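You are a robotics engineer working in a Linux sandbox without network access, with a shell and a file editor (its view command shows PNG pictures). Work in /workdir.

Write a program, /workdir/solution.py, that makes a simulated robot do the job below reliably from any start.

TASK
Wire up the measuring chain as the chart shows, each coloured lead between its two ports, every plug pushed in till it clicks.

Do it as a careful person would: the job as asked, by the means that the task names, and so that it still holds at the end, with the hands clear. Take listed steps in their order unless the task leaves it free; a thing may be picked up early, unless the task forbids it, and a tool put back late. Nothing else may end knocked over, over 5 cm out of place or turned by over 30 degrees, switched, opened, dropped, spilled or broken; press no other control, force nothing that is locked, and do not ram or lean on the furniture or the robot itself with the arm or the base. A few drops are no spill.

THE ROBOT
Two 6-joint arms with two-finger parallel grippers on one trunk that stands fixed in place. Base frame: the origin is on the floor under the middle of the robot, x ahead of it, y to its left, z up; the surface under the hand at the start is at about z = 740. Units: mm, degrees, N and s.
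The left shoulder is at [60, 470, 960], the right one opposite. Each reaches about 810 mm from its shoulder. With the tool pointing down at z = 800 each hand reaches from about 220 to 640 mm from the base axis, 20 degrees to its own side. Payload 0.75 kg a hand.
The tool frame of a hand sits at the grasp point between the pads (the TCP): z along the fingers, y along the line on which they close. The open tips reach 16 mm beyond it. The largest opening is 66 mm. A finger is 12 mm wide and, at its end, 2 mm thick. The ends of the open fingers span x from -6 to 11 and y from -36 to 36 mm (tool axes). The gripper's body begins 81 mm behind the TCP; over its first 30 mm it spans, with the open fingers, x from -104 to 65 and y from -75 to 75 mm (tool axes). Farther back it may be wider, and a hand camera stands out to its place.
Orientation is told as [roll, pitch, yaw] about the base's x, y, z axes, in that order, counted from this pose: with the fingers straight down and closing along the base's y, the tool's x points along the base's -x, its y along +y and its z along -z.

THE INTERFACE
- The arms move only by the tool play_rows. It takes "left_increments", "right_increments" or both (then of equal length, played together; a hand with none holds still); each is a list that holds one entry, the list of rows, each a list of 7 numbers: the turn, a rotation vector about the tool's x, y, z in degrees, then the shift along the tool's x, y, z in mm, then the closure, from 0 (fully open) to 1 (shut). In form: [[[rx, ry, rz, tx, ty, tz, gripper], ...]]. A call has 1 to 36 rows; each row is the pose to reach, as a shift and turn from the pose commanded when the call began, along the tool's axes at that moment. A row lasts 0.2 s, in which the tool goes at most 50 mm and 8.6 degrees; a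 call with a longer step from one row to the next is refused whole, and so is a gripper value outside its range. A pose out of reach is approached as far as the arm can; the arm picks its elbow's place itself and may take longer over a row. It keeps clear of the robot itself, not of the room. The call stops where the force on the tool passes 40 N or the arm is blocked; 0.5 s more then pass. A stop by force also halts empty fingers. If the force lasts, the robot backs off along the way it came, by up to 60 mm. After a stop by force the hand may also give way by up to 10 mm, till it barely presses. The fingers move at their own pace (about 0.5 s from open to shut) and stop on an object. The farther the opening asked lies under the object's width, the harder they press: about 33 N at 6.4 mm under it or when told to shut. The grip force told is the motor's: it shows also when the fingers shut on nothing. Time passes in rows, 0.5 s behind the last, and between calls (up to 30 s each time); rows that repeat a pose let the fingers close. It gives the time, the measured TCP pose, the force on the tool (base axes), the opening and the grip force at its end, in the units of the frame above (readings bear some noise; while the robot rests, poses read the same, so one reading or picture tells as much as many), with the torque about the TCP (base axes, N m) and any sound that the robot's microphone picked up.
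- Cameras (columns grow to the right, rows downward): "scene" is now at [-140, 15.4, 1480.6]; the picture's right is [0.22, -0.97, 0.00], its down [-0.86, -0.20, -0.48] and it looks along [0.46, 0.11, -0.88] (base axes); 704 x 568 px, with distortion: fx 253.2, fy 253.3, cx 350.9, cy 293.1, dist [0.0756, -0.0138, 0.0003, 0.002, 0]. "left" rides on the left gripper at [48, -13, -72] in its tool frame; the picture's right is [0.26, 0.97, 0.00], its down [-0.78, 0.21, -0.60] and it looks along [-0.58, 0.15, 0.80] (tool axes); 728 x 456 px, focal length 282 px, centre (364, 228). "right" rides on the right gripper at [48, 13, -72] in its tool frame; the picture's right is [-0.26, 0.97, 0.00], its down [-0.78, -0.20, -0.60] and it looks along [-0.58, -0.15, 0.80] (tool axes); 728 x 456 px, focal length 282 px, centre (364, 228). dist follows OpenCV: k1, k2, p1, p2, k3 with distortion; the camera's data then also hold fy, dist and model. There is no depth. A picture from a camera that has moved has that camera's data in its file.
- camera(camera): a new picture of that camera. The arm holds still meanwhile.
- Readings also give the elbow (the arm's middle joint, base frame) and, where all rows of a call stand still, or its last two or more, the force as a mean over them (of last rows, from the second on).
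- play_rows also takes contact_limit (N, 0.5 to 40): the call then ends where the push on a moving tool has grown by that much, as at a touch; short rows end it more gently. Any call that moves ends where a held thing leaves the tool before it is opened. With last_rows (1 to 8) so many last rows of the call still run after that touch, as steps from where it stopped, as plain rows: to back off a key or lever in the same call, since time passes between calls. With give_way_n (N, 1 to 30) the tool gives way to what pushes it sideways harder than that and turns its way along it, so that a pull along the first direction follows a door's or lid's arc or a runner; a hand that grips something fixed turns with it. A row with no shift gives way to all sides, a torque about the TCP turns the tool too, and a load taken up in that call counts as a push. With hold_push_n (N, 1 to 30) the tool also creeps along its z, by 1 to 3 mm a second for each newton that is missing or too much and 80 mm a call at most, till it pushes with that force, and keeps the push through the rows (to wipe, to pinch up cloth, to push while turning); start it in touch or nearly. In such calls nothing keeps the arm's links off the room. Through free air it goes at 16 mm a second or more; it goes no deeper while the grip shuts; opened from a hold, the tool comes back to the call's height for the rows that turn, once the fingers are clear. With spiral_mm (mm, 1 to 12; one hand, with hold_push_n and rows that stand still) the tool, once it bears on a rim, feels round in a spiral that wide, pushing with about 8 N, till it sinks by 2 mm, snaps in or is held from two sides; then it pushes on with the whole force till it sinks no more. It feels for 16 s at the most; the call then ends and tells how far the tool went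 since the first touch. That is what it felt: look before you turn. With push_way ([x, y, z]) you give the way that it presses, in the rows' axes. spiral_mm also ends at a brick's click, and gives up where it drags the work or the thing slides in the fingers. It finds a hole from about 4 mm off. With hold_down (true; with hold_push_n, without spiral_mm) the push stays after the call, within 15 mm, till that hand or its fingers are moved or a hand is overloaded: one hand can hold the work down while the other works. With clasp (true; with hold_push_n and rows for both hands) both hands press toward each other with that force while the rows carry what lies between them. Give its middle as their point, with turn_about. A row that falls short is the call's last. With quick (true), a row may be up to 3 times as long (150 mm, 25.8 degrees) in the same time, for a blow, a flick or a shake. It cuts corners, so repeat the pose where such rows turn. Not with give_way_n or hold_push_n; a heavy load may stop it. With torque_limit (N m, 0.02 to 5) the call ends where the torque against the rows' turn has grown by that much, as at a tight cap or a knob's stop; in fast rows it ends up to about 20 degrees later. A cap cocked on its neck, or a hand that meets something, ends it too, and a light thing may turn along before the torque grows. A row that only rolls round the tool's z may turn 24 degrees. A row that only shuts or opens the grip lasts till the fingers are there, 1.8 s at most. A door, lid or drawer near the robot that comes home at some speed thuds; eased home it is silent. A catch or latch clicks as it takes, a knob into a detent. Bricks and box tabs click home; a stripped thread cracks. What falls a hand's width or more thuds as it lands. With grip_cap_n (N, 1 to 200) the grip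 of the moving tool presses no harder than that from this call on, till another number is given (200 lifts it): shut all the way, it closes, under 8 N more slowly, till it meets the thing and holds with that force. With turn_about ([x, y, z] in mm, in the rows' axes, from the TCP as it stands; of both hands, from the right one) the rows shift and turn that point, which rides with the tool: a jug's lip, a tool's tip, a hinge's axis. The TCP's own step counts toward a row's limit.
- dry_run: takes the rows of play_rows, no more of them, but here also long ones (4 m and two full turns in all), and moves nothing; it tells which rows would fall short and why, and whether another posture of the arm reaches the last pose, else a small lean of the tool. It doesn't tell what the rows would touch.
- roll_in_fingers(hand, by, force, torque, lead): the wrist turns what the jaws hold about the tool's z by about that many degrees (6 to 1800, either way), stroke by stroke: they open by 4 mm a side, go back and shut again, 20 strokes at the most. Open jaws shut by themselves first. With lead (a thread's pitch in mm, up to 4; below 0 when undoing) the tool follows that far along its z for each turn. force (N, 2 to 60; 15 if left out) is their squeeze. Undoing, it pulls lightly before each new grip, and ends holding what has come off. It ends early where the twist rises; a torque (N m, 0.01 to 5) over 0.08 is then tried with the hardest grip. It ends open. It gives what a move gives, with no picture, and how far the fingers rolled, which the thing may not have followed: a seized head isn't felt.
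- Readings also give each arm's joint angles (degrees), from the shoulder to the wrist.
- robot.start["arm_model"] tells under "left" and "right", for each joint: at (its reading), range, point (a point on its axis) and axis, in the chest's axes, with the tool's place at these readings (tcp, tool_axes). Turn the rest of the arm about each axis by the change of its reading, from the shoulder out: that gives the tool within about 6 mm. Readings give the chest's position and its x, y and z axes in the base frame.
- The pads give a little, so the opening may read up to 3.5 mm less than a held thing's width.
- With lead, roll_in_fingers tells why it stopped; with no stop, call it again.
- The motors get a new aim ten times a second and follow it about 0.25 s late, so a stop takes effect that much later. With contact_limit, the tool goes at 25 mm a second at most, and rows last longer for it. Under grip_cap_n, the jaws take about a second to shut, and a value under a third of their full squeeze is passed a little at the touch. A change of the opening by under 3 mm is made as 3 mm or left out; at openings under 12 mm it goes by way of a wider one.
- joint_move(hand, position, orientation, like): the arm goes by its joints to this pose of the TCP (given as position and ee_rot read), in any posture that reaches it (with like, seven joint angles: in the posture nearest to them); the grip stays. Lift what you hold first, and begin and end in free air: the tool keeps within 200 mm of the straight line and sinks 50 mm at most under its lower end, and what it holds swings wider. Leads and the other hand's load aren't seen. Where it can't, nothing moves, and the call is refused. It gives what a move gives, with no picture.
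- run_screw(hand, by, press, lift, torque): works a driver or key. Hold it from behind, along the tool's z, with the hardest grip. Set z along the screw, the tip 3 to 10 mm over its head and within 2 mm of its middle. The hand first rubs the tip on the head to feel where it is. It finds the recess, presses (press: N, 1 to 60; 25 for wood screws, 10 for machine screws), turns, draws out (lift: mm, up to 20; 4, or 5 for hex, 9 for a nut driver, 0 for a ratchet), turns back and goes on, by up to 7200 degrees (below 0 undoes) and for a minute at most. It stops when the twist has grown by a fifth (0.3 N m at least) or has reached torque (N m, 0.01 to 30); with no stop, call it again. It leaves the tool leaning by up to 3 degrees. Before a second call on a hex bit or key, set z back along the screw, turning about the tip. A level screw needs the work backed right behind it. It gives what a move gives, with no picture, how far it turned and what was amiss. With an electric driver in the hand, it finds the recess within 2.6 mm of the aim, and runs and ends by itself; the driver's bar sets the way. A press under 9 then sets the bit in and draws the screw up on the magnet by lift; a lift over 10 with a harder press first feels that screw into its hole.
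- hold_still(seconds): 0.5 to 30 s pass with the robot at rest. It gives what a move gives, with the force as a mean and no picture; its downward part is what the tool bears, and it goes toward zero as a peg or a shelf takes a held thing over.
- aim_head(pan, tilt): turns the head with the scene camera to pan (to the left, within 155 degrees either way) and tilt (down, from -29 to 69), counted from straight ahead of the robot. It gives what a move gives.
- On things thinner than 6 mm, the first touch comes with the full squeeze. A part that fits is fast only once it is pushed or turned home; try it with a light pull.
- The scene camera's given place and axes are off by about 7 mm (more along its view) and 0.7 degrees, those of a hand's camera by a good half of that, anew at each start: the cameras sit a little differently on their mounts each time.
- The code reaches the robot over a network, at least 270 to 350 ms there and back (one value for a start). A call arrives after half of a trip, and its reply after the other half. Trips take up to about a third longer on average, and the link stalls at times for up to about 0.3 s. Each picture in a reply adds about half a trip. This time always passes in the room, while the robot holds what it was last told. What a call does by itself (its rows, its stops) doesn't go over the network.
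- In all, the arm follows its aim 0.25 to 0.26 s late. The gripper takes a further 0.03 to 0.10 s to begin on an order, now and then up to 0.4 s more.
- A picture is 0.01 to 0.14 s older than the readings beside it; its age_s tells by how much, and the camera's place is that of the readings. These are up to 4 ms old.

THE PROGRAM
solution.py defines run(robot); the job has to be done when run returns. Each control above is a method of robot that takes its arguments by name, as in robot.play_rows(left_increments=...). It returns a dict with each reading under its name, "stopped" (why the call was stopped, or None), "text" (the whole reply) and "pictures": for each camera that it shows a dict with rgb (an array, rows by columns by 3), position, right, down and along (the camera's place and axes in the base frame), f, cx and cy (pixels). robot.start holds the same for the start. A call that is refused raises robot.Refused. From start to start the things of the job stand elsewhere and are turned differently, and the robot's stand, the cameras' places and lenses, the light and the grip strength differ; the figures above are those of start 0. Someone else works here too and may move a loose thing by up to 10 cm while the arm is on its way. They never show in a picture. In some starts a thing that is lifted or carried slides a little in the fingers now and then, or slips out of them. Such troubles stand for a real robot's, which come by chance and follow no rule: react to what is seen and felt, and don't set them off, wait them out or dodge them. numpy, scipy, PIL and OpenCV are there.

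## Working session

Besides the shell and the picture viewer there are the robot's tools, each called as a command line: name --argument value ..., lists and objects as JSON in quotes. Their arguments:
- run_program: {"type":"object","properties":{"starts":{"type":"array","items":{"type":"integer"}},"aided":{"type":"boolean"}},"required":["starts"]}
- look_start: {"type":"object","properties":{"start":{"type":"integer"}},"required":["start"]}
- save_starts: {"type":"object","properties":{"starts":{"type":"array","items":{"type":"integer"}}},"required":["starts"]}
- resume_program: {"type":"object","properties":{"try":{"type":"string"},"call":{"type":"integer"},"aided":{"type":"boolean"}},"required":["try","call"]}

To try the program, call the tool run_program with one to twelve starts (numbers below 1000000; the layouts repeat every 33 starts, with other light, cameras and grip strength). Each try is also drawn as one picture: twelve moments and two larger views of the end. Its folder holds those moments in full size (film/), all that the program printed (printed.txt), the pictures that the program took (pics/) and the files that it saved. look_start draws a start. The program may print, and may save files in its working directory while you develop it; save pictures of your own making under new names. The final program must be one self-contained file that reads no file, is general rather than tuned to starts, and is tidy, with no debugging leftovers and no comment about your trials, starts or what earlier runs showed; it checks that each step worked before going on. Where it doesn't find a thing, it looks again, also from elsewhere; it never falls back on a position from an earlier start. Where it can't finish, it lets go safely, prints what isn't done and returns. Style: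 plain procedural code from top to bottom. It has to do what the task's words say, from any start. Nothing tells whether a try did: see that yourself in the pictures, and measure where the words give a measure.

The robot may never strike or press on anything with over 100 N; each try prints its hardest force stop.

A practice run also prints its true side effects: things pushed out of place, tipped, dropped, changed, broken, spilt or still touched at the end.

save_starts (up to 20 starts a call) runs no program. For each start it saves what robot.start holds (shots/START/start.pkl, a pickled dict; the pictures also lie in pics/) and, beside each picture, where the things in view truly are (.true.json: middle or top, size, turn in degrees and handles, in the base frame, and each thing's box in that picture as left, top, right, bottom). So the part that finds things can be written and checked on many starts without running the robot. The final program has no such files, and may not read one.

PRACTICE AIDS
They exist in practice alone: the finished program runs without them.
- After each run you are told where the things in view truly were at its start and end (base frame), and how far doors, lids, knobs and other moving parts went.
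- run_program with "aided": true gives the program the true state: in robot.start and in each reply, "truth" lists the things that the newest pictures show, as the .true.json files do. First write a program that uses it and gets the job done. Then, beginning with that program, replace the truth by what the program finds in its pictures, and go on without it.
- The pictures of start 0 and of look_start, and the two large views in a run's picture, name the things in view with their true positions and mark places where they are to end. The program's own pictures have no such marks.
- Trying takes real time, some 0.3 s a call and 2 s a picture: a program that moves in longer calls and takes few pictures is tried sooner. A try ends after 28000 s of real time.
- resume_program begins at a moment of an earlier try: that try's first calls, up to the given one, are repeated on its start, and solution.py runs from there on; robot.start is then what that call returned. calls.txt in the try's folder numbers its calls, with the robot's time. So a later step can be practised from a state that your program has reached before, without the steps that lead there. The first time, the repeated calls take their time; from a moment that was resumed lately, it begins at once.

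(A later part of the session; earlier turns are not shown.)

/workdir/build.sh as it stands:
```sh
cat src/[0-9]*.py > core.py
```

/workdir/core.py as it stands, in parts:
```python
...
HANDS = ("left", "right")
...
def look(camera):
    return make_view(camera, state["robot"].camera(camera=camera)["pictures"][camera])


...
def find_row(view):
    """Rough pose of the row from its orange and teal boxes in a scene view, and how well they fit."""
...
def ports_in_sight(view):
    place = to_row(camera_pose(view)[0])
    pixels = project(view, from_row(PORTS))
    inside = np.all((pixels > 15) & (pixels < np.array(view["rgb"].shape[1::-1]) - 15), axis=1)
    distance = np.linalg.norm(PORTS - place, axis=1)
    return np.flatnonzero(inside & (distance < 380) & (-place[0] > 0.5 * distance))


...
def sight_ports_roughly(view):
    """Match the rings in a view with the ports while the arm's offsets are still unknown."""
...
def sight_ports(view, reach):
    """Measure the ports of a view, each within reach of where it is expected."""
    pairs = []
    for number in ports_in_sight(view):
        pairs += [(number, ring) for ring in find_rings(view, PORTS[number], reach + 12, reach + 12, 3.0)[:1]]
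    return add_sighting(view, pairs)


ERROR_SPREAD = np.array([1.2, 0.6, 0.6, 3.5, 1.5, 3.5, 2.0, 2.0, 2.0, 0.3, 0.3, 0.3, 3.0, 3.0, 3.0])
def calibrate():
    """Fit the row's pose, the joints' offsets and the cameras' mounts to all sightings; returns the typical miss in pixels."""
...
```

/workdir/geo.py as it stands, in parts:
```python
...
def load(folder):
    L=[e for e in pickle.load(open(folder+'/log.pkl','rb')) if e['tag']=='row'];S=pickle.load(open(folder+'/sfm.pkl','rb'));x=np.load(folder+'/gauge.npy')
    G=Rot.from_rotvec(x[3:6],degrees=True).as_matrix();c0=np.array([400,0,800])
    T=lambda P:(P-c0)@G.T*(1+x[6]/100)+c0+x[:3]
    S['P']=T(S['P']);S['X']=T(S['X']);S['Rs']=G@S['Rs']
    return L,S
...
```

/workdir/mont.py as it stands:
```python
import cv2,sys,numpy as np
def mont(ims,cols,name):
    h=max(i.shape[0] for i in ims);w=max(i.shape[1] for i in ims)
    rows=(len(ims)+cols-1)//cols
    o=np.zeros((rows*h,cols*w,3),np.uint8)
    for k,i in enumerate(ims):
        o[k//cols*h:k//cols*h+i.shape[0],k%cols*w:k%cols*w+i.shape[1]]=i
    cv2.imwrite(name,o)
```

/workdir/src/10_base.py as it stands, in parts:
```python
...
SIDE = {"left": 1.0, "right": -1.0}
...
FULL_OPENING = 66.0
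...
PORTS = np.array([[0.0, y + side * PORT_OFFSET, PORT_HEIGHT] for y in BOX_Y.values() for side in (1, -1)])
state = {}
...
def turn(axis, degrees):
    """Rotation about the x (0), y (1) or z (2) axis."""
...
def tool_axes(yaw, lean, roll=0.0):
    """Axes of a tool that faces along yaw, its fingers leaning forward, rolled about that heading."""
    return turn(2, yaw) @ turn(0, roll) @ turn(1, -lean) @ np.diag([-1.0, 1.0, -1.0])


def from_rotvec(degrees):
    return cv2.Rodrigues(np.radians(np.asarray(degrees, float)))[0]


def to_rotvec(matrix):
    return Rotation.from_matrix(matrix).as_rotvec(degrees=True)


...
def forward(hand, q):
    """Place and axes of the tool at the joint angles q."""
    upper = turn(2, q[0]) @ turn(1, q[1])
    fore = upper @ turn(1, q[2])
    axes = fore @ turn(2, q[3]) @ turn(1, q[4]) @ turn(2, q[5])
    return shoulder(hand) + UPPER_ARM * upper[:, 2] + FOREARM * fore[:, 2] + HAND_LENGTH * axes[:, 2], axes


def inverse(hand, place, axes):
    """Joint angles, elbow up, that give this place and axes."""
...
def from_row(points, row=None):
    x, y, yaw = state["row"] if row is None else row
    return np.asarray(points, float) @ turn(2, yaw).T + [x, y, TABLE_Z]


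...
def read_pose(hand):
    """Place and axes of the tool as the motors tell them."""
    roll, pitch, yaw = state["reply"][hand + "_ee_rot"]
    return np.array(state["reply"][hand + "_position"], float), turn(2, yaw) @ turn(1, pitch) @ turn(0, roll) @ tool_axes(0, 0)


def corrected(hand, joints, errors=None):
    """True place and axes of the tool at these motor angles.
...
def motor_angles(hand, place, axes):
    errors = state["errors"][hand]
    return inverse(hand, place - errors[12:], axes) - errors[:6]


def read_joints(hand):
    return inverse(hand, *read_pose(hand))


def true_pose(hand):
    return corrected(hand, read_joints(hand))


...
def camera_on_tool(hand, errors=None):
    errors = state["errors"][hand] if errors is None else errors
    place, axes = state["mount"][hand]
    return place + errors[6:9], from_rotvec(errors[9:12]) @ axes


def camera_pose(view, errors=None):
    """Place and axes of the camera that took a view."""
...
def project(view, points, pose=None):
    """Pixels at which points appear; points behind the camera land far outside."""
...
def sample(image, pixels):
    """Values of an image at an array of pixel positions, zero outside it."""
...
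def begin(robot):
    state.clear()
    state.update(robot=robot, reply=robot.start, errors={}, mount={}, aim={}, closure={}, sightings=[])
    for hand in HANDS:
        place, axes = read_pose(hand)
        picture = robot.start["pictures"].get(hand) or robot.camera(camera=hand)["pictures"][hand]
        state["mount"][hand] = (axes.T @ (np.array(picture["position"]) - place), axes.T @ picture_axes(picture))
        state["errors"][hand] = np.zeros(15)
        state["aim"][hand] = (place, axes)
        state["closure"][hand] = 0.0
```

run_program --starts '[4]'

```text
start 4: the program ran to its end; ended at 72 s after 50 calls; force stops 0; side effects: none; picture: runs/006_start4/film.png
truly, at the start (base frame, mm): red coaxial lead middle [352.0, 169.0, 743.0]; red coaxial plug middle [356.0, 295.0, 747.0], turned 18.0 degrees; red coaxial plug middle [399.0, 286.0, 747.0], turned 56.0 degrees; yellow coaxial lead middle [366.0, -314.0, 743.0]; yellow coaxial plug middle [349.0, -200.0, 747.0], turned 25.0 degrees; yellow coaxial plug middle [387.0, -203.0, 747.0], turned 162.0 degrees; green coaxial lead middle [486.0, 102.0, 743.0]; green coaxial plug middle [462.0, 255.0, 747.0], turned 179.0 degrees; green coaxial plug middle [505.0, 261.0, 747.0], turned 29.0 degrees; blue coaxial lead middle [337.0, -88.0, 743.0]; blue coaxial plug middle [329.0, 26.0, 747.0], turned 94.0 degrees; blue coaxial plug middle [373.0, 20.0, 747.0], turned 148.0 degrees; white coaxial lead middle [441.0, -226.0, 743.0]; white coaxial plug middle [442.0, -99.0, 747.0], turned 153.0 degrees; white coaxial plug middle [485.0, -107.0, 747.0], turned 24.0 degrees
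truly, at the end (base frame, mm): red coaxial lead middle [352.0, 169.0, 743.0]; red coaxial plug middle [356.0, 295.0, 747.0], turned 18.0 degrees; red coaxial plug middle [399.0, 286.0, 747.0], turned 56.0 degrees; yellow coaxial lead middle [366.0, -314.0, 743.0]; yellow coaxial plug middle [349.0, -200.0, 747.0], turned 25.0 degrees; yellow coaxial plug middle [387.0, -203.0, 747.0], turned 162.0 degrees; green coaxial lead middle [486.0, 102.0, 743.0]; green coaxial plug middle [462.0, 255.0, 747.0], turned 179.0 degrees; green coaxial plug middle [505.0, 261.0, 747.0], turned 29.0 degrees; blue coaxial lead middle [337.0, -88.0, 743.0]; blue coaxial plug middle [329.0, 26.0, 747.0], turned 94.0 degrees; blue coaxial plug middle [373.0, 20.0, 747.0], turned 148.0 degrees; white coaxial lead middle [441.0, -226.0, 743.0]; white coaxial plug middle [442.0, -99.0, 747.0], turned 153.0 degrees; white coaxial plug middle [485.0, -107.0, 747.0], turned 24.0 degrees; wiring chart middle [837.0, 40.0, 898.0], turned -90.0 degrees
0.54  0.26 -0.04 -0.26] meas-p0 [-1.8  6.9 -5.5] [4.8, -6.2, -3.8]
1  12 cmd-meas q [ 0.29 -0.92  0.5   0.42  0.07 -0.56] meas-p0 [-1.7  9.3 -5.7] [4.4, -5.8, -3.9]
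1  10 cmd-meas q [ 0.1  -0.69  0.11  0.24  0.11 -0.42] meas-p0 [-1.7  9.8 -5.4] [0.8, -1.7, -3.3]
1   8 cmd-meas q [-0.06 -0.49 -0.24  0.25  0.09 -0.34] meas-p0 [-2.  10.3 -5.4] [-0.5, 1.2, -2.4]
1   6 cmd-meas q [-0.23 -0.32 -0.4   0.25  0.03 -0.06] meas-p0 [-1.5 10.1 -4.8] [-1.8, 2.3, -1.8]
1   4 cmd-meas q [-0.29 -0.05 -0.6   0.16  0.07  0.03] meas-p0 [-1.4  8.8 -3.4] [-2.7, 3.5, -0.5]
1   2 cmd-meas q [-0.38  0.11 -0.45  0.17  0.21 -0.  ] meas-p0 [ 0.1  5.8 -1.4] [-2.7, 5.9, 0.8]
1   0 cmd-meas q [-0.4   0.26 -0.29  0.34  0.06 -0.02] meas-p0 [0.9 3.3 0.5] [-4.6, 4.7, 0.9]
1  -2 cmd-meas q [-0.36  0.52 -0.6   0.1   0.08  0.24] meas-p0 [0.2 2.  1.4] [-3.7, 5.5, 1.1]
1  -4 cmd-meas q [-0.3   0.51 -0.42  0.28 -0.07  0.08] meas-p0 [ 0.3 -0.8  2. ] [-4.8, 5.3, 1.8]
1   0 cmd-meas q [ 0.06  0.13  0.31  0.33 -0.09  0.04] meas-p0 [ 0.7 -2.   2.3] [1.0, -1.1, 1.1]
2   2 cmd-meas q [ 0.05 -0.14  0.27  0.16  0.08  0.2 ] meas-p0 [ 0.4 -1.7  2. ] [0.8, -1.1, -0.6]
2   4 cmd-meas q [ 0.02 -0.36  0.27  0.27  0.09  0.09] meas-p0 [ 0.  -1.1  2. ] [1.6, -2.2, -1.5]
2   6 cmd-meas q [ 0.05 -0.65  0.23  0.25  0.09  0.08] meas-p0 [-0.8 -0.5  1.4] [0.6, -1.6, -3.1]
2   8 cmd-meas q [ 0.03 -0.88  0.16  0.11  0.26  0.2 ] meas-p0 [-1.1 -0.1  1.3] [2.7, -3.5, -4.5]
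2  10 cmd-meas q [ 0.02 -1.05  0.18  0.11  0.16  0.26] meas-p0 [-1.3  0.5  2. ] [1.9, -2.7, -4.1]
2  12 cmd-meas q [ 0.   -1.12  0.15  0.17  0.13  0.22] meas-p0 [-1.5  1.   3.2] [1.5, -1.6, -4.6]
2  10 cmd-meas q [ 0.01 -0.82  0.17  0.32 -0.05 -0.09] meas-p0 [-1.3  0.8  3.6] [1.7, -3.3, -2.3]
2   8 cmd-meas q [ 0.01 -0.5   0.19  0.53 -0.08 -0.58] meas-p0 [-1.   0.2  4.2] [0.6, -1.5, -1.3]
2   6 cmd-meas q [ 0.02 -0.26  0.19  0.28 -0.03 -0.28] meas-p0 [-0.2 -0.5  4.5] [1.2, -1.5, -1.0]
2   4 cmd-meas q [ 0.01 -0.    0.24  0.44 -0.14 -0.53] meas-p0 [ 0.2 -0.9  4.7] [-0.5, 1.0, 0.4]
2   2 cmd-meas q [ 0.01  0.24  0.3   0.76 -0.35 -0.92] meas-p0 [ 0.3 -1.   4.7] [-1.6, 2.9, 2.2]
2   0 cmd-meas q [ 0.01  0.37  0.3   0.75 -0.28 -0.88] meas-p0 [ 0.6 -1.5  3.8] [-2.0, 4.4, 3.3]
2  -2 cmd-meas q [ 0.03  0.43  0.35  0.54 -0.21 -0.64] meas-p0 [ 1.2 -2.3  2.8] [-0.5, 0.5, 1.7]
2  -4 cmd-meas q [-0.01  0.41  0.29  0.47 -0.02 -0.58] meas-p0 [ 1.3 -2.3  0.4] [-0.2, 0.8, 2.5]
2   0 cmd-meas q [ 0.01 -0.15  0.31  0.38  0.02 -0.11] meas-p0 [ 0.4 -1.5 -0.1] [0.6, 0.1, -0.5]
```

```bash
cd /workdir; cat $(ls -d runs/*_start4 | tail -1)/printed.txt | head -20
```

```text
arr cmd-meas q [ 0.18  0.48 -0.46  0.41  0.02 -0.63] meas-p0 [-2.8  0.   1.5] [-4.0, 5.7, 2.7]
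hold cmd-meas q [ 0.18  0.43 -0.29  0.52 -0.11 -0.67] meas-p0 [-2.4 -0.3  1.7] [-4.3, 4.2, 2.6]
hold cmd-meas q [ 0.14  0.44 -0.27  0.58 -0.01 -0.78] meas-p0 [-2.1 -0.5  1.9] [-3.9, 3.4, 2.2]
0   2 cmd-meas q [ 0.33  0.5  -0.32  0.4  -0.   -0.29] meas-p0 [-1.  -1.6  2.3] [-4.7, 5.2, 1.8]
0   4 cmd-meas q [ 0.32  0.41 -0.26  0.36 -0.03  0.  ] meas-p0 [ 1.2 -1.6  1.9] [-5.8, 4.2, 2.3]
0   6 cmd-meas q [ 0.38  0.54 -0.38  0.38 -0.02 -0.05] meas-p0 [ 2.6 -1.7  2.4] [-5.8, 4.3, 1.9]
0   8 cmd-meas q [ 0.4   0.4  -0.29  0.32  0.01  0.04] meas-p0 [ 4.7 -2.1  1.7] [-4.5, 5.2, 2.0]
0  10 cmd-meas q [ 0.49  0.37 -0.28  0.28 -0.02  0.16] meas-p0 [ 6.2 -2.6  1.5] [-5.1, 4.0, 2.3]
0  12 cmd-meas q [ 0.41  0.3  -0.32  0.34 -0.06  0.17] meas-p0 [ 8.3 -1.6  0.7] [-5.3, 4.2, 1.7]
0  10 cmd-meas q [ 0.19  0.11  0.09  0.59 -0.11 -0.31] meas-p0 [ 8.5 -1.7  0.8] [-1.7, 3.0, 1.1]
0   8 cmd-meas q [-0.01 -0.11  0.43  0.37 -0.08 -0.36] meas-p0 [ 9.1 -1.7  0.8] [0.2, -1.7, 0.5]
0   6 cmd-meas q [-0.26 -0.24  0.68  0.53 -0.04 -0.57] meas-p0 [ 9.1 -1.2  0.8] [3.8, -3.2, 0.3]
0   4 cmd-meas q [-0.24 -0.43  0.58  0.34 -0.14 -0.29] meas-p0 [ 6.5  0.  -1.2] [4.0, -4.2, -1.1]
0   2 cmd-meas q [-0.29 -0.58  0.74  0.37 -0.03 -0.37] meas-p0 [ 5.2 -0.6 -1.7] [4.0, -4.0, -1.3]
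0   0 cmd-meas q [-0.31 -0.76  0.7   0.47 -0.13 -0.46] meas-p0 [ 2.6  0.4 -3.5] [4.5, -4.5, -2.6]
0  -2 cmd-meas q [-0.35 -0.88  0.48  0.27 -0.03 -0.3 ] meas-p0 [ 0.   1.7 -5.3] [5.6, -5.9, -3.9]
0  -4 cmd-meas q [-0.29 -0.96  0.61  0.49 -0.19 -0.45] meas-p0 [-2.3  1.4 -5.6] [5.4, -4.7, -3.8]
0   0 cmd-meas q [ 0.13 -0.57 -0.14  0.26 -0.05  0.07] meas-p0 [-2.8  1.3 -5.7] [-0.3, -0.7, -3.0]
1   2 cmd-meas q [ 0.3  -0.78  0.28  0.33 -0.03 -0.01] meas-p0 [-2.4  0.4 -5.5] [1.9, -2.4, -3.0]
1   4 cmd-meas q [ 0.41 -0.94  0.6   0.51 -0.1  -0.13] meas-p0 [-2.2  0.6 -5.5] [3.8, -5.9, -2.7]
```

```bash
cd /workdir; cat > src/20_motion.py <<'E'
# ---------------------------------------------------------------- moving
# A pose is [x, y, z, yaw, lean, roll] of the true tool.

LAG_RISING = np.array([0.28, 0.36, 0.45, 0.0, 0.0, 0.0])
LAG_FALLING = np.array([-0.24, -0.70, -0.32, 0.0, 0.0, 0.0])


def pose_joints(hand, pose):
    return motor_angles(hand, pose[:3], tool_axes(*pose[3:]))


def present_pose(hand):
    place, axes = true_pose(hand)
    heading = axes @ turn(1, state["goal"][hand][4]) @ [-1.0, 0, 0]
    yaw = np.degrees(np.arctan2(heading[1], heading[0]))
    yaw += 360 * np.round((state["goal"][hand][3] - yaw) / 360)
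    roll, pitch, _ = Rotation.from_matrix(tool_axes(0, 0) @ axes.T @ turn(2, yaw)).inv().as_euler("YXZ", degrees=True)[[1, 0, 2]][[0, 1, 2]]
    return np.array([*place, yaw, -pitch, roll])


def reachable(hand, pose, spare=0.0):
    q = pose_joints(hand, pose)
    return (-88 < q[1] < 79 and 16 + spare < q[2] < 163 and abs(q[3]) < 150 and 12 < q[4] < 122 - spare / 2 and abs(q[5]) < 170 - spare
            and abs(pose[3] - q[0]) < 200)


def play(hand, aims, closure=None, **options):
    """Send motor poses as rows; returns why the robot stopped early, or None."""
    if closure is not None:
        state["closure"][hand] = closure
    for first in range(0, len(aims), 36):
        place, axes = state["aim"][hand]
        part = aims[first:first + 36]
        rows = [[*map(float, to_rotvec(axes.T @ a)), *map(float, axes.T @ (p - place)), float(state["closure"][hand])] for p, a in part]
        state["reply"] = state["robot"].play_rows(**{hand + "_increments": [rows]}, **options)
        state["aim"][hand] = part[-1]
        if state["reply"]["stopped"]:
            state["aim"][hand] = read_pose(hand)
            state["goal"][hand] = present_pose(hand)
            return state["reply"]["stopped"]
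    return None


def path_between(poses, step, swing):
    path = []
    for a, b in zip(poses, poses[1:]):
        count = int(np.ceil(max(np.linalg.norm(b[:3] - a[:3]) / step, np.sum(np.abs(b[3:] - a[3:])) / swing, 1)))
        path += [a + (b - a) * k / count for k in range(1, count + 1)]
    return path


def move(hand, *poses, step=30.0, swing=7.0, rest=2, closure=None, **options):
    """Go in straight lines through the poses, each joint aiming ahead by what friction holds it back."""
    poses = [state["goal"][hand]] + [np.array(pose, float) for pose in poses]
    follower = read_joints(hand)
    aim = inverse(hand, *state["aim"][hand])
    lag = np.clip(aim - follower, 1.6 * LAG_FALLING, 1.6 * LAG_RISING)
    aims, last = [], state["aim"][hand]
    for pose in path_between(poses, step, swing):
        joints = pose_joints(hand, pose)
        lag = np.where(joints - follower > 0.06, np.maximum(lag, LAG_RISING), np.where(joints - follower < -0.06, np.minimum(lag, LAG_FALLING), lag))
        follower = np.where(np.abs(joints - follower) > 0.06, joints, follower)
        place, axes = forward(hand, joints + lag)
        rotvec = to_rotvec(last[1].T @ axes)
        count = int(np.ceil(max(np.linalg.norm(place - last[0]) / 48, np.linalg.norm(rotvec) / 8.3, 1)))
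        aims += [(last[0] + (place - last[0]) * k / count, last[1] @ from_rotvec(rotvec * k / count)) for k in range(1, count + 1)]
        last = aims[-1]
    state["goal"][hand] = poses[-1]
    return play(hand, aims + [last] * rest, closure, **options)


def settle(hand, pose, tolerance=1.0, **options):
    """Move to a pose and correct until the tool is within the tolerance of it."""
    for _ in range(4):
        stopped = move(hand, pose, **options)
        if stopped or np.linalg.norm(true_pose(hand)[0] - pose[:3]) < tolerance:
            return stopped
    return None


def set_grip(hand, opening):
    return play(hand, [state["aim"][hand]] * 2, 1 - opening / FULL_OPENING)


def row_pose(x, y, z, yaw, lean, roll=0.0):
    return np.array([*from_row([x, y, z]), yaw + state["row"][2], lean, roll])


def parking_pose(hand):
    return np.array([270.0, 440.0 * SIDE[hand], 1010.0, -20.0 * SIDE[hand], 10.0, 0.0])


E
python3 - <<'E'
s=open('/workdir/src/20_motion.py').read()
a=s.index('def present_pose');b=s.index('def reachable')
s=s[:a]+'''def present_pose(hand):
    place, axes = true_pose(hand)
    yaw, roll, pitch = Rotation.from_matrix(axes @ tool_axes(0, 0)).as_euler("ZXY", degrees=True)
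    return np.array([*place, yaw + 360 * np.round((state["goal"][hand][3] - yaw) / 360), -pitch, roll])


'''+s[b:]
open('/workdir/src/20_motion.py','w').write(s)
s=open('/workdir/src/10_base.py').read()
s=s.replace('aim={}, closure={},','aim={}, goal={}, closure={},').replace('''        state["closure"][hand] = 0.0
''','''        state["goal"][hand] = np.zeros(6)
        state["goal"][hand] = present_pose(hand)
        state["closure"][hand] = 0.0
''')
open('/workdir/src/10_base.py','w').write(s)
E
sh build.sh
cat > design.py <<'E'
# choose survey poses by linearised covariance
import pickle,types
from core import *
np.set_printoptions(suppress=True,linewidth=170,precision=2)
st=pickle.load(open('shots/0/start.pkl','rb'));begin(types.SimpleNamespace(start=st))
masks=pickle.load(open('runs/005_start0/sfm.pkl','rb'))['masks']
h='left';mask=cv2.erode(masks[h],np.ones((15,15)))
rng=np.random.default_rng(0)
def jac(f):
    z=f(np.zeros(15));return np.array([(f(np.eye(15)[i]*.01)-z).ravel()/.01 for i in range(15)]).T
rows=[np.array([445,20,0.]),np.array([445,-120,0.]),np.array([560,-90,0.]),np.array([560,30,0.])]
C=[]
while len(C)<1500:
    y,x,z,yaw,lean,roll=rng.choice(range(100,400,25)),-rng.choice([60,90,120,150]),rng.choice([50,80,110,140,170,200]),rng.choice(range(-60,75,15)),rng.choice([0,15,30,45]),rng.choice([-20,0,20])
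    I=[]
    for row in rows:
        state['row']=row;pose=np.array([row[0]+x,y,740+z,yaw,lean,roll],float)
        corners=np.array([[a,b,c] for a in(-104,65) for b in(-75,75) for c in(-81,-111)])@tool_axes(*pose[3:]).T+pose[:3]
        if not reachable(h,pose,4) or pose_joints(h,pose)[4]<20 or corners[:,2].min()<790 or np.any((corners[:,0]>row[0]-35)&(corners[:,2]<905)): break
        v=dict(camera=h,joints=pose_joints(h,pose),f=282.4,dist=None,centre=np.array([363.5,227.5]),rgb=np.zeros((456,728,3)))
        n=[k for k in ports_in_sight(v) if sample(mask,project(v,from_row(PORTS[k:k+1])))[0]>200]
        if len(n)<2: break
        J=jac(lambda e:project(v,from_row(PORTS[n]),camera_pose(v,e)))/(.3*len(n)**.25);I.append(J.T@J)
    else: C.append(((x,y,z,yaw,lean,roll),np.array(I)))
T=[]
for p in([250,350,757,90,30,0],[400,150,757,90,30,0],[420,400,757,110,20,0],[350,100,757,0,30,0],[350,250,757,-90,20,0],[480,100,785,0,35,0]):
    q=pose_joints(h,np.array(p,float));T.append(jac(lambda e:corrected(h,q,e)[0]));T.append(jac(lambda e:camera_on_tool(h,e)[0]))
T=np.vstack(T);A=np.array([np.diag(1/ERROR_SPREAD**2)]*4);sel=[]
cost=lambda A:np.mean([np.sqrt(np.trace(T@np.linalg.solve(a,T.T))/len(T)) for a in A])
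for k in range(12):
    i=min((i for i in range(len(C)) if i not in sel),key=lambda i:cost(A+C[i][1]));sel.append(i);A=A+C[i][1];print([int(v) for v in C[i][0]],round(cost(A),2))
print(np.sqrt(np.diag(np.linalg.inv(A[0]))))
E
python3 design.py
```

```text
[-60, 100, 170, -15, 30, 0] 2.31
[-150, 125, 80, -60, 15, 20] 1.41
[-120, 225, 140, 45, 0, 0] 0.79
[-120, 100, 110, -30, 0, 20] 0.49
[-60, 275, 110, 30, 45, 20] 0.36
[-60, 300, 50, -30, 15, 20] 0.28
[-60, 125, 50, 45, 15, -20] 0.24
[-120, 275, 140, -30, 45, -20] 0.22
[-60, 100, 110, -15, 45, 0] 0.2
[-60, 375, 140, 0, 30, 0] 0.19
[-150, 200, 170, 60, 45, 20] 0.18
[-60, 200, 50, -60, 15, 20] 0.17
[0.04 0.05 0.04 0.02 0.01 0.3  0.13 0.27 0.11 0.03 0.04 0.3  0.31 0.22 0.31]
```

```bash
cd /workdir; cat > src/35_survey.py <<'E'
# Views for the left hand (the right one's are mirrored): distance from the faces, y, height, yaw, lean, roll.
FIRST_VIEWS = [(150, 300, 130, -10, 50, 0), (140, 200, 170, 10, 35, 0), (150, 120, 110, -10, 50, 0)]
SURVEY_VIEWS = [(150, 125, 80, -60, 15, 20), (120, 100, 110, -30, 0, 20), (65, 100, 110, -15, 45, 0), (70, 125, 65, 45, 15, -20),
                (150, 200, 170, 60, 45, 20), (120, 225, 140, 45, 0, 0), (65, 275, 110, 30, 45, 20), (70, 300, 65, -30, 15, 20),
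                (120, 275, 140, -30, 45, -20), (65, 375, 140, 0, 30, 0)]


def survey_pose(hand, distance, y, height, yaw, lean, roll):
    side = SIDE[hand]
    pose = row_pose(-distance, side * y - state["row"][1], height, side * yaw, lean, side * roll)
    while not reachable(hand, pose) and abs(pose[1]) < 450:
        pose[1] += 15 * side
    return pose


def find_instruments():
    for pan, tilt in ((0, 50), (15, 42), (-15, 58)):
        state["reply"] = state["robot"].aim_head(pan=pan, tilt=tilt)
        row, fit = find_row(look("scene"))
        if fit > 0.5:
            state["row"] = state["rough row"] = row
            return True
    return False


def survey(hand):
    """Learn where this hand and its camera truly are from pictures of the ports; tells whether that worked."""
    views = []
    for numbers in FIRST_VIEWS:
        move(hand, survey_pose(hand, *numbers), rest=3)
        views.append(look(hand))
    known = list(state["sightings"])
    if sum(sight_ports_roughly(view) > 0 for view in views) < 2:
        move(hand, parking_pose(hand))
        return False
    calibrate()
    for numbers in SURVEY_VIEWS:
        move(hand, survey_pose(hand, *numbers), rest=3)
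        views.append(look(hand))
        sight_ports(views[-1], 12)
        calibrate()
    state["sightings"] = known
    count = sum(sight_ports(view, 3) for view in views)
    miss = calibrate()
    move(hand, parking_pose(hand))
    return count >= 20 and miss < 0.8


E
sh build.sh
cat > rec.py <<'E'
# development recorder: keeps every view with the calibration and the truth
import pickle,copy,cv2,numpy as np,time
def install(core,robot,save_rgb=True):
    np.set_printoptions(suppress=True,linewidth=190,precision=2)
    log=[];look=core['look'];state=core['state'];last={}
    class R:
        Refused=robot.Refused;start=robot.start;n=0
        def __getattr__(s,k):
            def f(**kw):
                r=getattr(robot,k)(**kw);R.n+=1
                if 'truth' in r: last['truth']=r['truth']
                return r
            return f
    def look2(c):
        v=look(c);w=dict(v);w['rgb']=cv2.imencode('.png',v['rgb'],[cv2.IMWRITE_PNG_COMPRESSION,1])[1]
        log.append(dict(view=w,call=R.n,tag=last.get('tag'),truth=last.get('truth'),reply={k:x for k,x in state['reply'].items() if k not in('pictures','truth')},
            state=copy.deepcopy({k:x for k,x in state.items() if k not in('robot','reply','sightings') and 'view' not in k})))
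        return v
    core['look']=look2
    def save(): pickle.dump(log,open('log.pkl','wb'));pickle.dump({k:x for k,x in state.items() if k not in('robot','reply')},open('state.pkl','wb'))
    return R(),last,save
def load(folder):
    L=pickle.load(open(folder+'/log.pkl','rb'))
    for e in L: e['view']['rgb']=cv2.imdecode(e['view']['rgb'],1)
    return L
E
cat > solution.py <<'E'
import sys; sys.path.insert(0,'/workdir')
import core,rec
from core import *
def run(robot):
    robot,last,save=rec.install(vars(core),robot)
    begin(robot)
    for h in HANDS: move(h,parking_pose(h))
    print(find_instruments(),state['row'])
    for h in HANDS:
        print(survey(h),state['row'],state['errors'][h],[len(s['ports']) for s in state['sightings']],calibrate(),state['reply']['time'])
    last['tag']='over'
    for h in HANDS:
        for x,y,z,l in((-150,380,260,0),(-150,120,260,0),(-230,120,240,-15),(-230,380,240,-15)):
            move(h,survey_pose(h,-x,y,z,0,l,0));core.look(h)
        move(h,parking_pose(h))
    last['tag']='hand'
    move('right',[330,-110,860,90,54,0])
    move('left',[330,110,850,90,0,0]);core.look('right')
    move('left',[330,110,850,0,0,0]);core.look('right')
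    set_grip('left',25);core.look('right')
    move('left',[330,110,850,-90,0,0]);core.look('right')
    save()
E
```

```text
(no output)
```

run_program --starts '[0,22,24,10]' --aided true

```text
start 0: the program ran to its end; ended at 182 s after 85 calls; force stops 0; side effects: none; picture: runs/007_start0/film.png
truly, at the start (base frame, mm): red coaxial lead middle [231.0, 223.0, 743.0]; red coaxial plug middle [236.0, 349.0, 747.0], turned 98.0 degrees; yellow coaxial lead middle [303.0, -257.0, 743.0]; yellow coaxial plug middle [247.0, -156.0, 747.0], turned 48.0 degrees; yellow coaxial plug middle [290.0, -144.0, 747.0], turned -174.0 degrees; green coaxial lead middle [397.0, 210.0, 743.0]; green coaxial plug middle [374.0, 365.0, 747.0], turned 169.0 degrees; green coaxial plug middle [418.0, 367.0, 747.0], turned 83.0 degrees; blue coaxial lead middle [267.0, -16.0, 743.0]; blue coaxial plug middle [240.0, 95.0, 747.0], turned 129.0 degrees; blue coaxial plug middle [284.0, 97.0, 747.0], turned 152.0 degrees; white coaxial lead middle [399.0, -216.0, 743.0]; white coaxial plug middle [354.0, -99.0, 747.0], turned 160.0 degrees; white coaxial plug middle [390.0, -90.0, 747.0], turned 35.0 degrees; wiring chart middle [685.0, 26.0, 898.0], turned -84.0 degrees
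truly, at the end (base frame, mm): red coaxial lead middle [231.0, 223.0, 743.0]; red coaxial plug middle [193.0, 343.0, 747.0], turned 33.0 degrees; red coaxial plug middle [236.0, 349.0, 747.0], turned 98.0 degrees; yellow coaxial lead middle [303.0, -257.0, 743.0]; yellow coaxial plug middle [247.0, -156.0, 747.0], turned 48.0 degrees; yellow coaxial plug middle [290.0, -144.0, 747.0], turned -174.0 degrees; green coaxial lead middle [397.0, 210.0, 743.0]; green coaxial plug middle [374.0, 365.0, 747.0], turned 169.0 degrees; green coaxial plug middle [418.0, 367.0, 747.0], turned 83.0 degrees; blue coaxial lead middle [267.0, -16.0, 743.0]; blue coaxial plug middle [240.0, 95.0, 747.0], turned 129.0 degrees; blue coaxial plug middle [284.0, 97.0, 747.0], turned 152.0 degrees; white coaxial lead middle [399.0, -216.0, 743.0]; white coaxial plug middle [354.0, -99.0, 747.0], turned 160.0 degrees; white coaxial plug middle [390.0, -90.0, 747.0], turned 35.0 degrees
True [435.5  22.5   0. ]
True [442.65  24.96   0.51] [-0.9   0.64  0.12  4.44  0.81  2.37  1.9   0.13 -3.38 -0.22 -0.08  0.01 -0.45 -0.15  1.43] [6, 7, 7, 5, 5, 6, 4, 3, 3, 4, 3, 4, 4] 0.3639348100009473 67.1
True [439.82  20.27   0.13] [ 0.83 -0.15 -0.06 -2.88  1.42  0.46 -1.09  0.08 -6.2   0.03  0.44 -0.    0.08  2.45 -4.4 ] [6, 7, 7, 5, 5, 6, 4, 3, 3, 4, 3, 4, 4, 5, 6, 8, 6, 7, 6, 3, 3, 2, 3, 3, 4, 4] 0.35265330163723796 131.3

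start 22: the program ran to its end; ended at 191 s after 85 calls; force stops 0; side effects: none; picture: runs/007_start22/film.png
truly, at the start (base frame, mm): red coaxial lead middle [386.0, 211.0, 743.0]; red coaxial plug middle [372.0, 317.0, 747.0], turned 76.0 degrees; red coaxial plug middle [411.0, 337.0, 747.0], turned 66.0 degrees; yellow coaxial lead middle [267.0, -433.0, 743.0]; yellow coaxial plug middle [279.0, -320.0, 747.0], turned -2.0 degrees; yellow coaxial plug middle [299.0, -328.0, 747.0], turned 167.0 degrees; green coaxial lead middle [435.0, 102.0, 743.0]; green coaxial plug middle [415.0, 258.0, 747.0], turned 174.0 degrees; green coaxial plug middle [459.0, 258.0, 747.0], turned 31.0 degrees; blue coaxial lead middle [366.0, -223.0, 746.0]; blue coaxial plug middle [294.0, -138.0, 747.0], turned -153.0 degrees; blue coaxial plug middle [332.0, -111.0, 747.0], turned -155.0 degrees; white coaxial lead middle [386.0, -281.0, 744.0]; white coaxial plug middle [405.0, -155.0, 748.0], turned -55.0 degrees; white coaxial plug middle [450.0, -171.0, 747.0], turned 143.0 degrees
truly, at the end (base frame, mm): red coaxial lead middle [386.0, 211.0, 743.0]; red coaxial plug middle [372.0, 317.0, 747.0], turned 76.0 degrees; red coaxial plug middle [411.0, 337.0, 747.0], turned 66.0 degrees; yellow coaxial lead middle [267.0, -433.0, 743.0]; yellow coaxial plug middle [279.0, -320.0, 747.0], turned -2.0 degrees; yellow coaxial plug middle [299.0, -328.0, 747.0], turned 167.0 degrees; green coaxial lead middle [435.0, 102.0, 743.0]; green coaxial plug middle [415.0, 258.0, 747.0], turned 174.0 degrees; green coaxial plug middle [459.0, 258.0, 747.0], turned 31.0 degrees; blue coaxial lead middle [366.0, -223.0, 746.0]; blue coaxial plug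 middle [294.0, -138.0, 747.0], turned -153.0 degrees; blue coaxial plug middle [332.0, -111.0, 747.0], turned -155.0 degrees; white coaxial lead middle [386.0, -281.0, 744.0]
True [ 501.  -131.5    0. ]
True [ 499.94 -133.2    -0.38] [ 0.38  0.25 -0.44 -1.9  -2.05  0.81 -3.14 -2.31  2.46 -0.01 -0.01  0.06  0.07  0.11 -1.6 ] [4, 4, 6, 5, 4, 6, 3, 1, 2, 1, 2, 4, 2] 0.4240126153051106 71.0
True [ 496.18 -134.84   -0.7 ] [-0.75 -0.1   0.24  0.5   0.45  1.95 -0.18  4.4  -1.2  -0.32  0.18 -0.07  0.65 -0.67 -1.66] [4, 4, 6, 5, 4, 6, 3, 1, 2, 1, 2, 4, 2, 8, 6, 8, 6, 6, 6, 3, 3, 2, 3, 4, 6, 6] 0.395233542296429 136.7

start 24: the program ran to its end; ended at 186 s after 85 calls; force stops 0; side effects: none; picture: runs/007_start24/film.png
truly, at the start (base frame, mm): red coaxial lead middle [337.0, 60.0, 746.0]; red coaxial plug middle [275.0, 169.0, 747.0], turned 22.0 degrees; red coaxial plug middle [314.0, 185.0, 748.0], turned 13.0 degrees; yellow coaxial lead middle [234.0, -343.0, 743.0]; yellow coaxial plug middle [263.0, -232.0, 747.0], turned -25.0 degrees; yellow coaxial plug middle [303.0, -251.0, 747.0], turned -23.0 degrees; green coaxial lead middle [391.0, 102.0, 743.0]; green coaxial plug middle [396.0, 268.0, 747.0], turned 43.0 degrees; green coaxial plug middle [437.0, 245.0, 747.0], turned 97.0 degrees; blue coaxial lead middle [422.0, -73.0, 744.0]; blue coaxial plug middle [398.0, 31.0, 748.0], turned -17.0 degrees; blue coaxial plug middle [441.0, 47.0, 747.0], turned 162.0 degrees; white coaxial lead middle [456.0, -362.0, 743.0]; white coaxial plug middle [425.0, -240.0, 747.0], turned 178.0 degrees; white coaxial plug middle [468.0, -234.0, 747.0], turned 19.0 degrees; wiring chart middle [734.0, -71.0, 898.0], turned -91.0 degrees
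truly, at the end (base frame, mm): red coaxial lead middle [337.0, 60.0, 746.0]; red coaxial plug middle [275.0, 169.0, 747.0], turned 22.0 degrees; red coaxial plug middle [314.0, 185.0, 748.0], turned 13.0 degrees; yellow coaxial lead middle [234.0, -343.0, 743.0]; yellow coaxial plug middle [263.0, -232.0, 747.0], turned -25.0 degrees; yellow coaxial plug middle [303.0, -251.0, 747.0], turned -23.0 degrees; green coaxial lead middle [391.0, 102.0, 743.0]; green coaxial plug middle [396.0, 268.0, 747.0], turned 43.0 degrees; green coaxial plug middle [437.0, 245.0, 747.0], turned 97.0 degrees; blue coaxial lead middle [422.0, -73.0, 744.0]; blue coaxial plug middle [398.0, 31.0, 748.0], turned -17.0 degrees; blue coaxial plug middle [441.0, 47.0, 747.0], turned 162.0 degrees; white coaxial lead middle [456.0, -362.0, 743.0]; wiring chart middle [734.0, -71.0, 898.0], turned -91.0 degrees
True [494.5 -88.    0. ]
True [500.21 -79.75  -0.07] [-1.16 -0.25 -0.38  3.07 -1.09  1.04  0.58  0.64  0.22  0.16 -0.02 -0.01 -0.36 -0.52 -6.87] [4, 6, 7, 5, 5, 6, 2, 2, 3, 2, 2, 5, 2] 0.23029316981616763 69.0
True [497.99 -82.35  -0.3 ] [ 0.38  0.8  -0.55 -2.19 -0.21  4.   -2.76  1.41  2.77  0.29 -0.23 -0.01  0.13  0.98  1.36] [4, 6, 7, 5, 5, 6, 2, 2, 3, 2, 2, 5, 2, 7, 6, 8, 4, 5, 5, 4, 2, 3, 3, 5, 6, 5] 0.2751576918510511 134.5

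start 10: the program ran to its end; ended at 181 s after 85 calls; force stops 0; side effects: none; picture: runs/007_start10/film.png
truly, at the start (base frame, mm): red coaxial lead middle [348.0, 297.0, 743.0]; red coaxial plug middle [369.0, 422.0, 747.0], turned 10.0 degrees; red coaxial plug middle [410.0, 407.0, 747.0], turned 48.0 degrees; yellow coaxial lead middle [408.0, -319.0, 743.0]; yellow coaxial plug middle [328.0, -237.0, 747.0], turned 64.0 degrees; yellow coaxial plug middle [364.0, -213.0, 747.0], turned -166.0 degrees; green coaxial lead middle [466.0, 64.0, 743.0]; green coaxial plug middle [460.0, 191.0, 747.0], turned -176.0 degrees; green coaxial plug middle [503.0, 200.0, 747.0], turned 63.0 degrees; blue coaxial lead middle [433.0, -117.0, 743.0]; blue coaxial plug middle [455.0, -36.0, 748.0], turned 160.0 degrees; blue coaxial plug middle [499.0, -27.0, 748.0], turned 110.0 degrees; white coaxial lead middle [486.0, -285.0, 743.0]; white coaxial plug middle [430.0, -172.0, 748.0], turned 176.0 degrees; white coaxial plug middle [472.0, -159.0, 747.0], turned 42.0 degrees
truly, at the end (base frame, mm): red coaxial lead middle [348.0, 297.0, 743.0]; red coaxial plug middle [369.0, 422.0, 747.0], turned 10.0 degrees; red coaxial plug middle [410.0, 407.0, 747.0], turned 48.0 degrees; yellow coaxial lead middle [408.0, -319.0, 743.0]; yellow coaxial plug middle [328.0, -237.0, 747.0], turned 64.0 degrees; green coaxial lead middle [466.0, 64.0, 743.0]; green coaxial plug middle [460.0, 191.0, 747.0], turned -176.0 degrees; green coaxial plug middle [503.0, 200.0, 747.0], turned 63.0 degrees; blue coaxial lead middle [433.0, -117.0, 743.0]; blue coaxial plug middle [455.0, -36.0, 748.0], turned 160.0 degrees; blue coaxial plug middle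 [499.0, -27.0, 748.0], turned 110.0 degrees; white coaxial lead middle [486.0, -285.0, 743.0]; white coaxial plug middle [430.0, -172.0, 748.0], turned 176.0 degrees
True [571.5 -22.5   0. ]
True [554.93 -23.83   0.84] [ 1.24 -0.02 -0.03 -1.36 -0.48  3.84  3.76  4.87 -1.11 -0.14  0.2  -0.08  1.04  0.08 -1.51] [5, 6, 8, 6, 7, 6, 3, 3, 3, 3, 2, 6, 3] 0.24664104881769855 67.3
True [547.96 -29.88   0.08] [ 0.1  -0.03 -0.33 -0.24 -0.4  -1.13  1.47  1.11 -1.78 -0.13 -0.51 -0.02  0.79 -0.09 -4.34] [5, 6, 8, 6, 7, 6, 3, 3, 3, 3, 2, 6, 3, 6, 6, 8, 4, 6, 5, 4, 3, 3, 4, 3, 6, 4] 0.26763824395855246 131.0
```

```bash
cd /workdir; cat > t1.py <<'E'
import rec,core
from core import *
from mont import mont
L=rec.load('runs/007_start24');state.update(L[-1]['state'])
ims=[]
H=[e for e in L if e['tag']=='hand']
for e in H[1:]+H[:1]:
    state['reply']=e['reply'];p,R=true_pose('left');v=e['view'];c=camera_pose(v)[0]
    k=0 if abs(R[1,0])<.7 else 1
    a=R[:,k];ppm=2.6
    u,w=np.meshgrid(np.arange(-130,130,1/ppm),np.arange(-150,30,1/ppm))
    im=sample(v['rgb'],project(v,p+u[...,None]*a+w[...,None]*R[:,2]))[...,::-1]
    im=np.clip(255*(im/255.)**.5,0,255).astype(np.uint8).copy()
    for x in range(-120,130,20): cv2.line(im,(int((x+130)*ppm),0),(int((x+130)*ppm),500),(0,255,255) if x else (0,0,255),1) if x%40==0 else None
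    for x in range(-140,30,20): cv2.line(im,(0,int((x+150)*ppm)),(700,int((x+150)*ppm)),(0,255,255) if x else (0,0,255),1) if x%40==0 else None
    cv2.putText(im,'xy'[k]+' cam '+str((R.T@(c-p)).round()),(5,20),0,.6,(255,0,0),2);ims.append(im)
mont(ims,2,'v/a.png')
ims=[]
for e in [e for e in L if e['tag']=='over']:
    v=e['view'];x,y=np.meshgrid(np.arange(560,150,-1.),np.arange(520,-520,-1.),indexing='ij')
    ims.append(sample(v['rgb'],project(v,np.dstack([x,y,0*x+747])))[...,::-1])
mont([ims[i] for i in(1,2,5,7)],2,'v/b.png')
E
python3 t1.py
```

```text
(no output)
```

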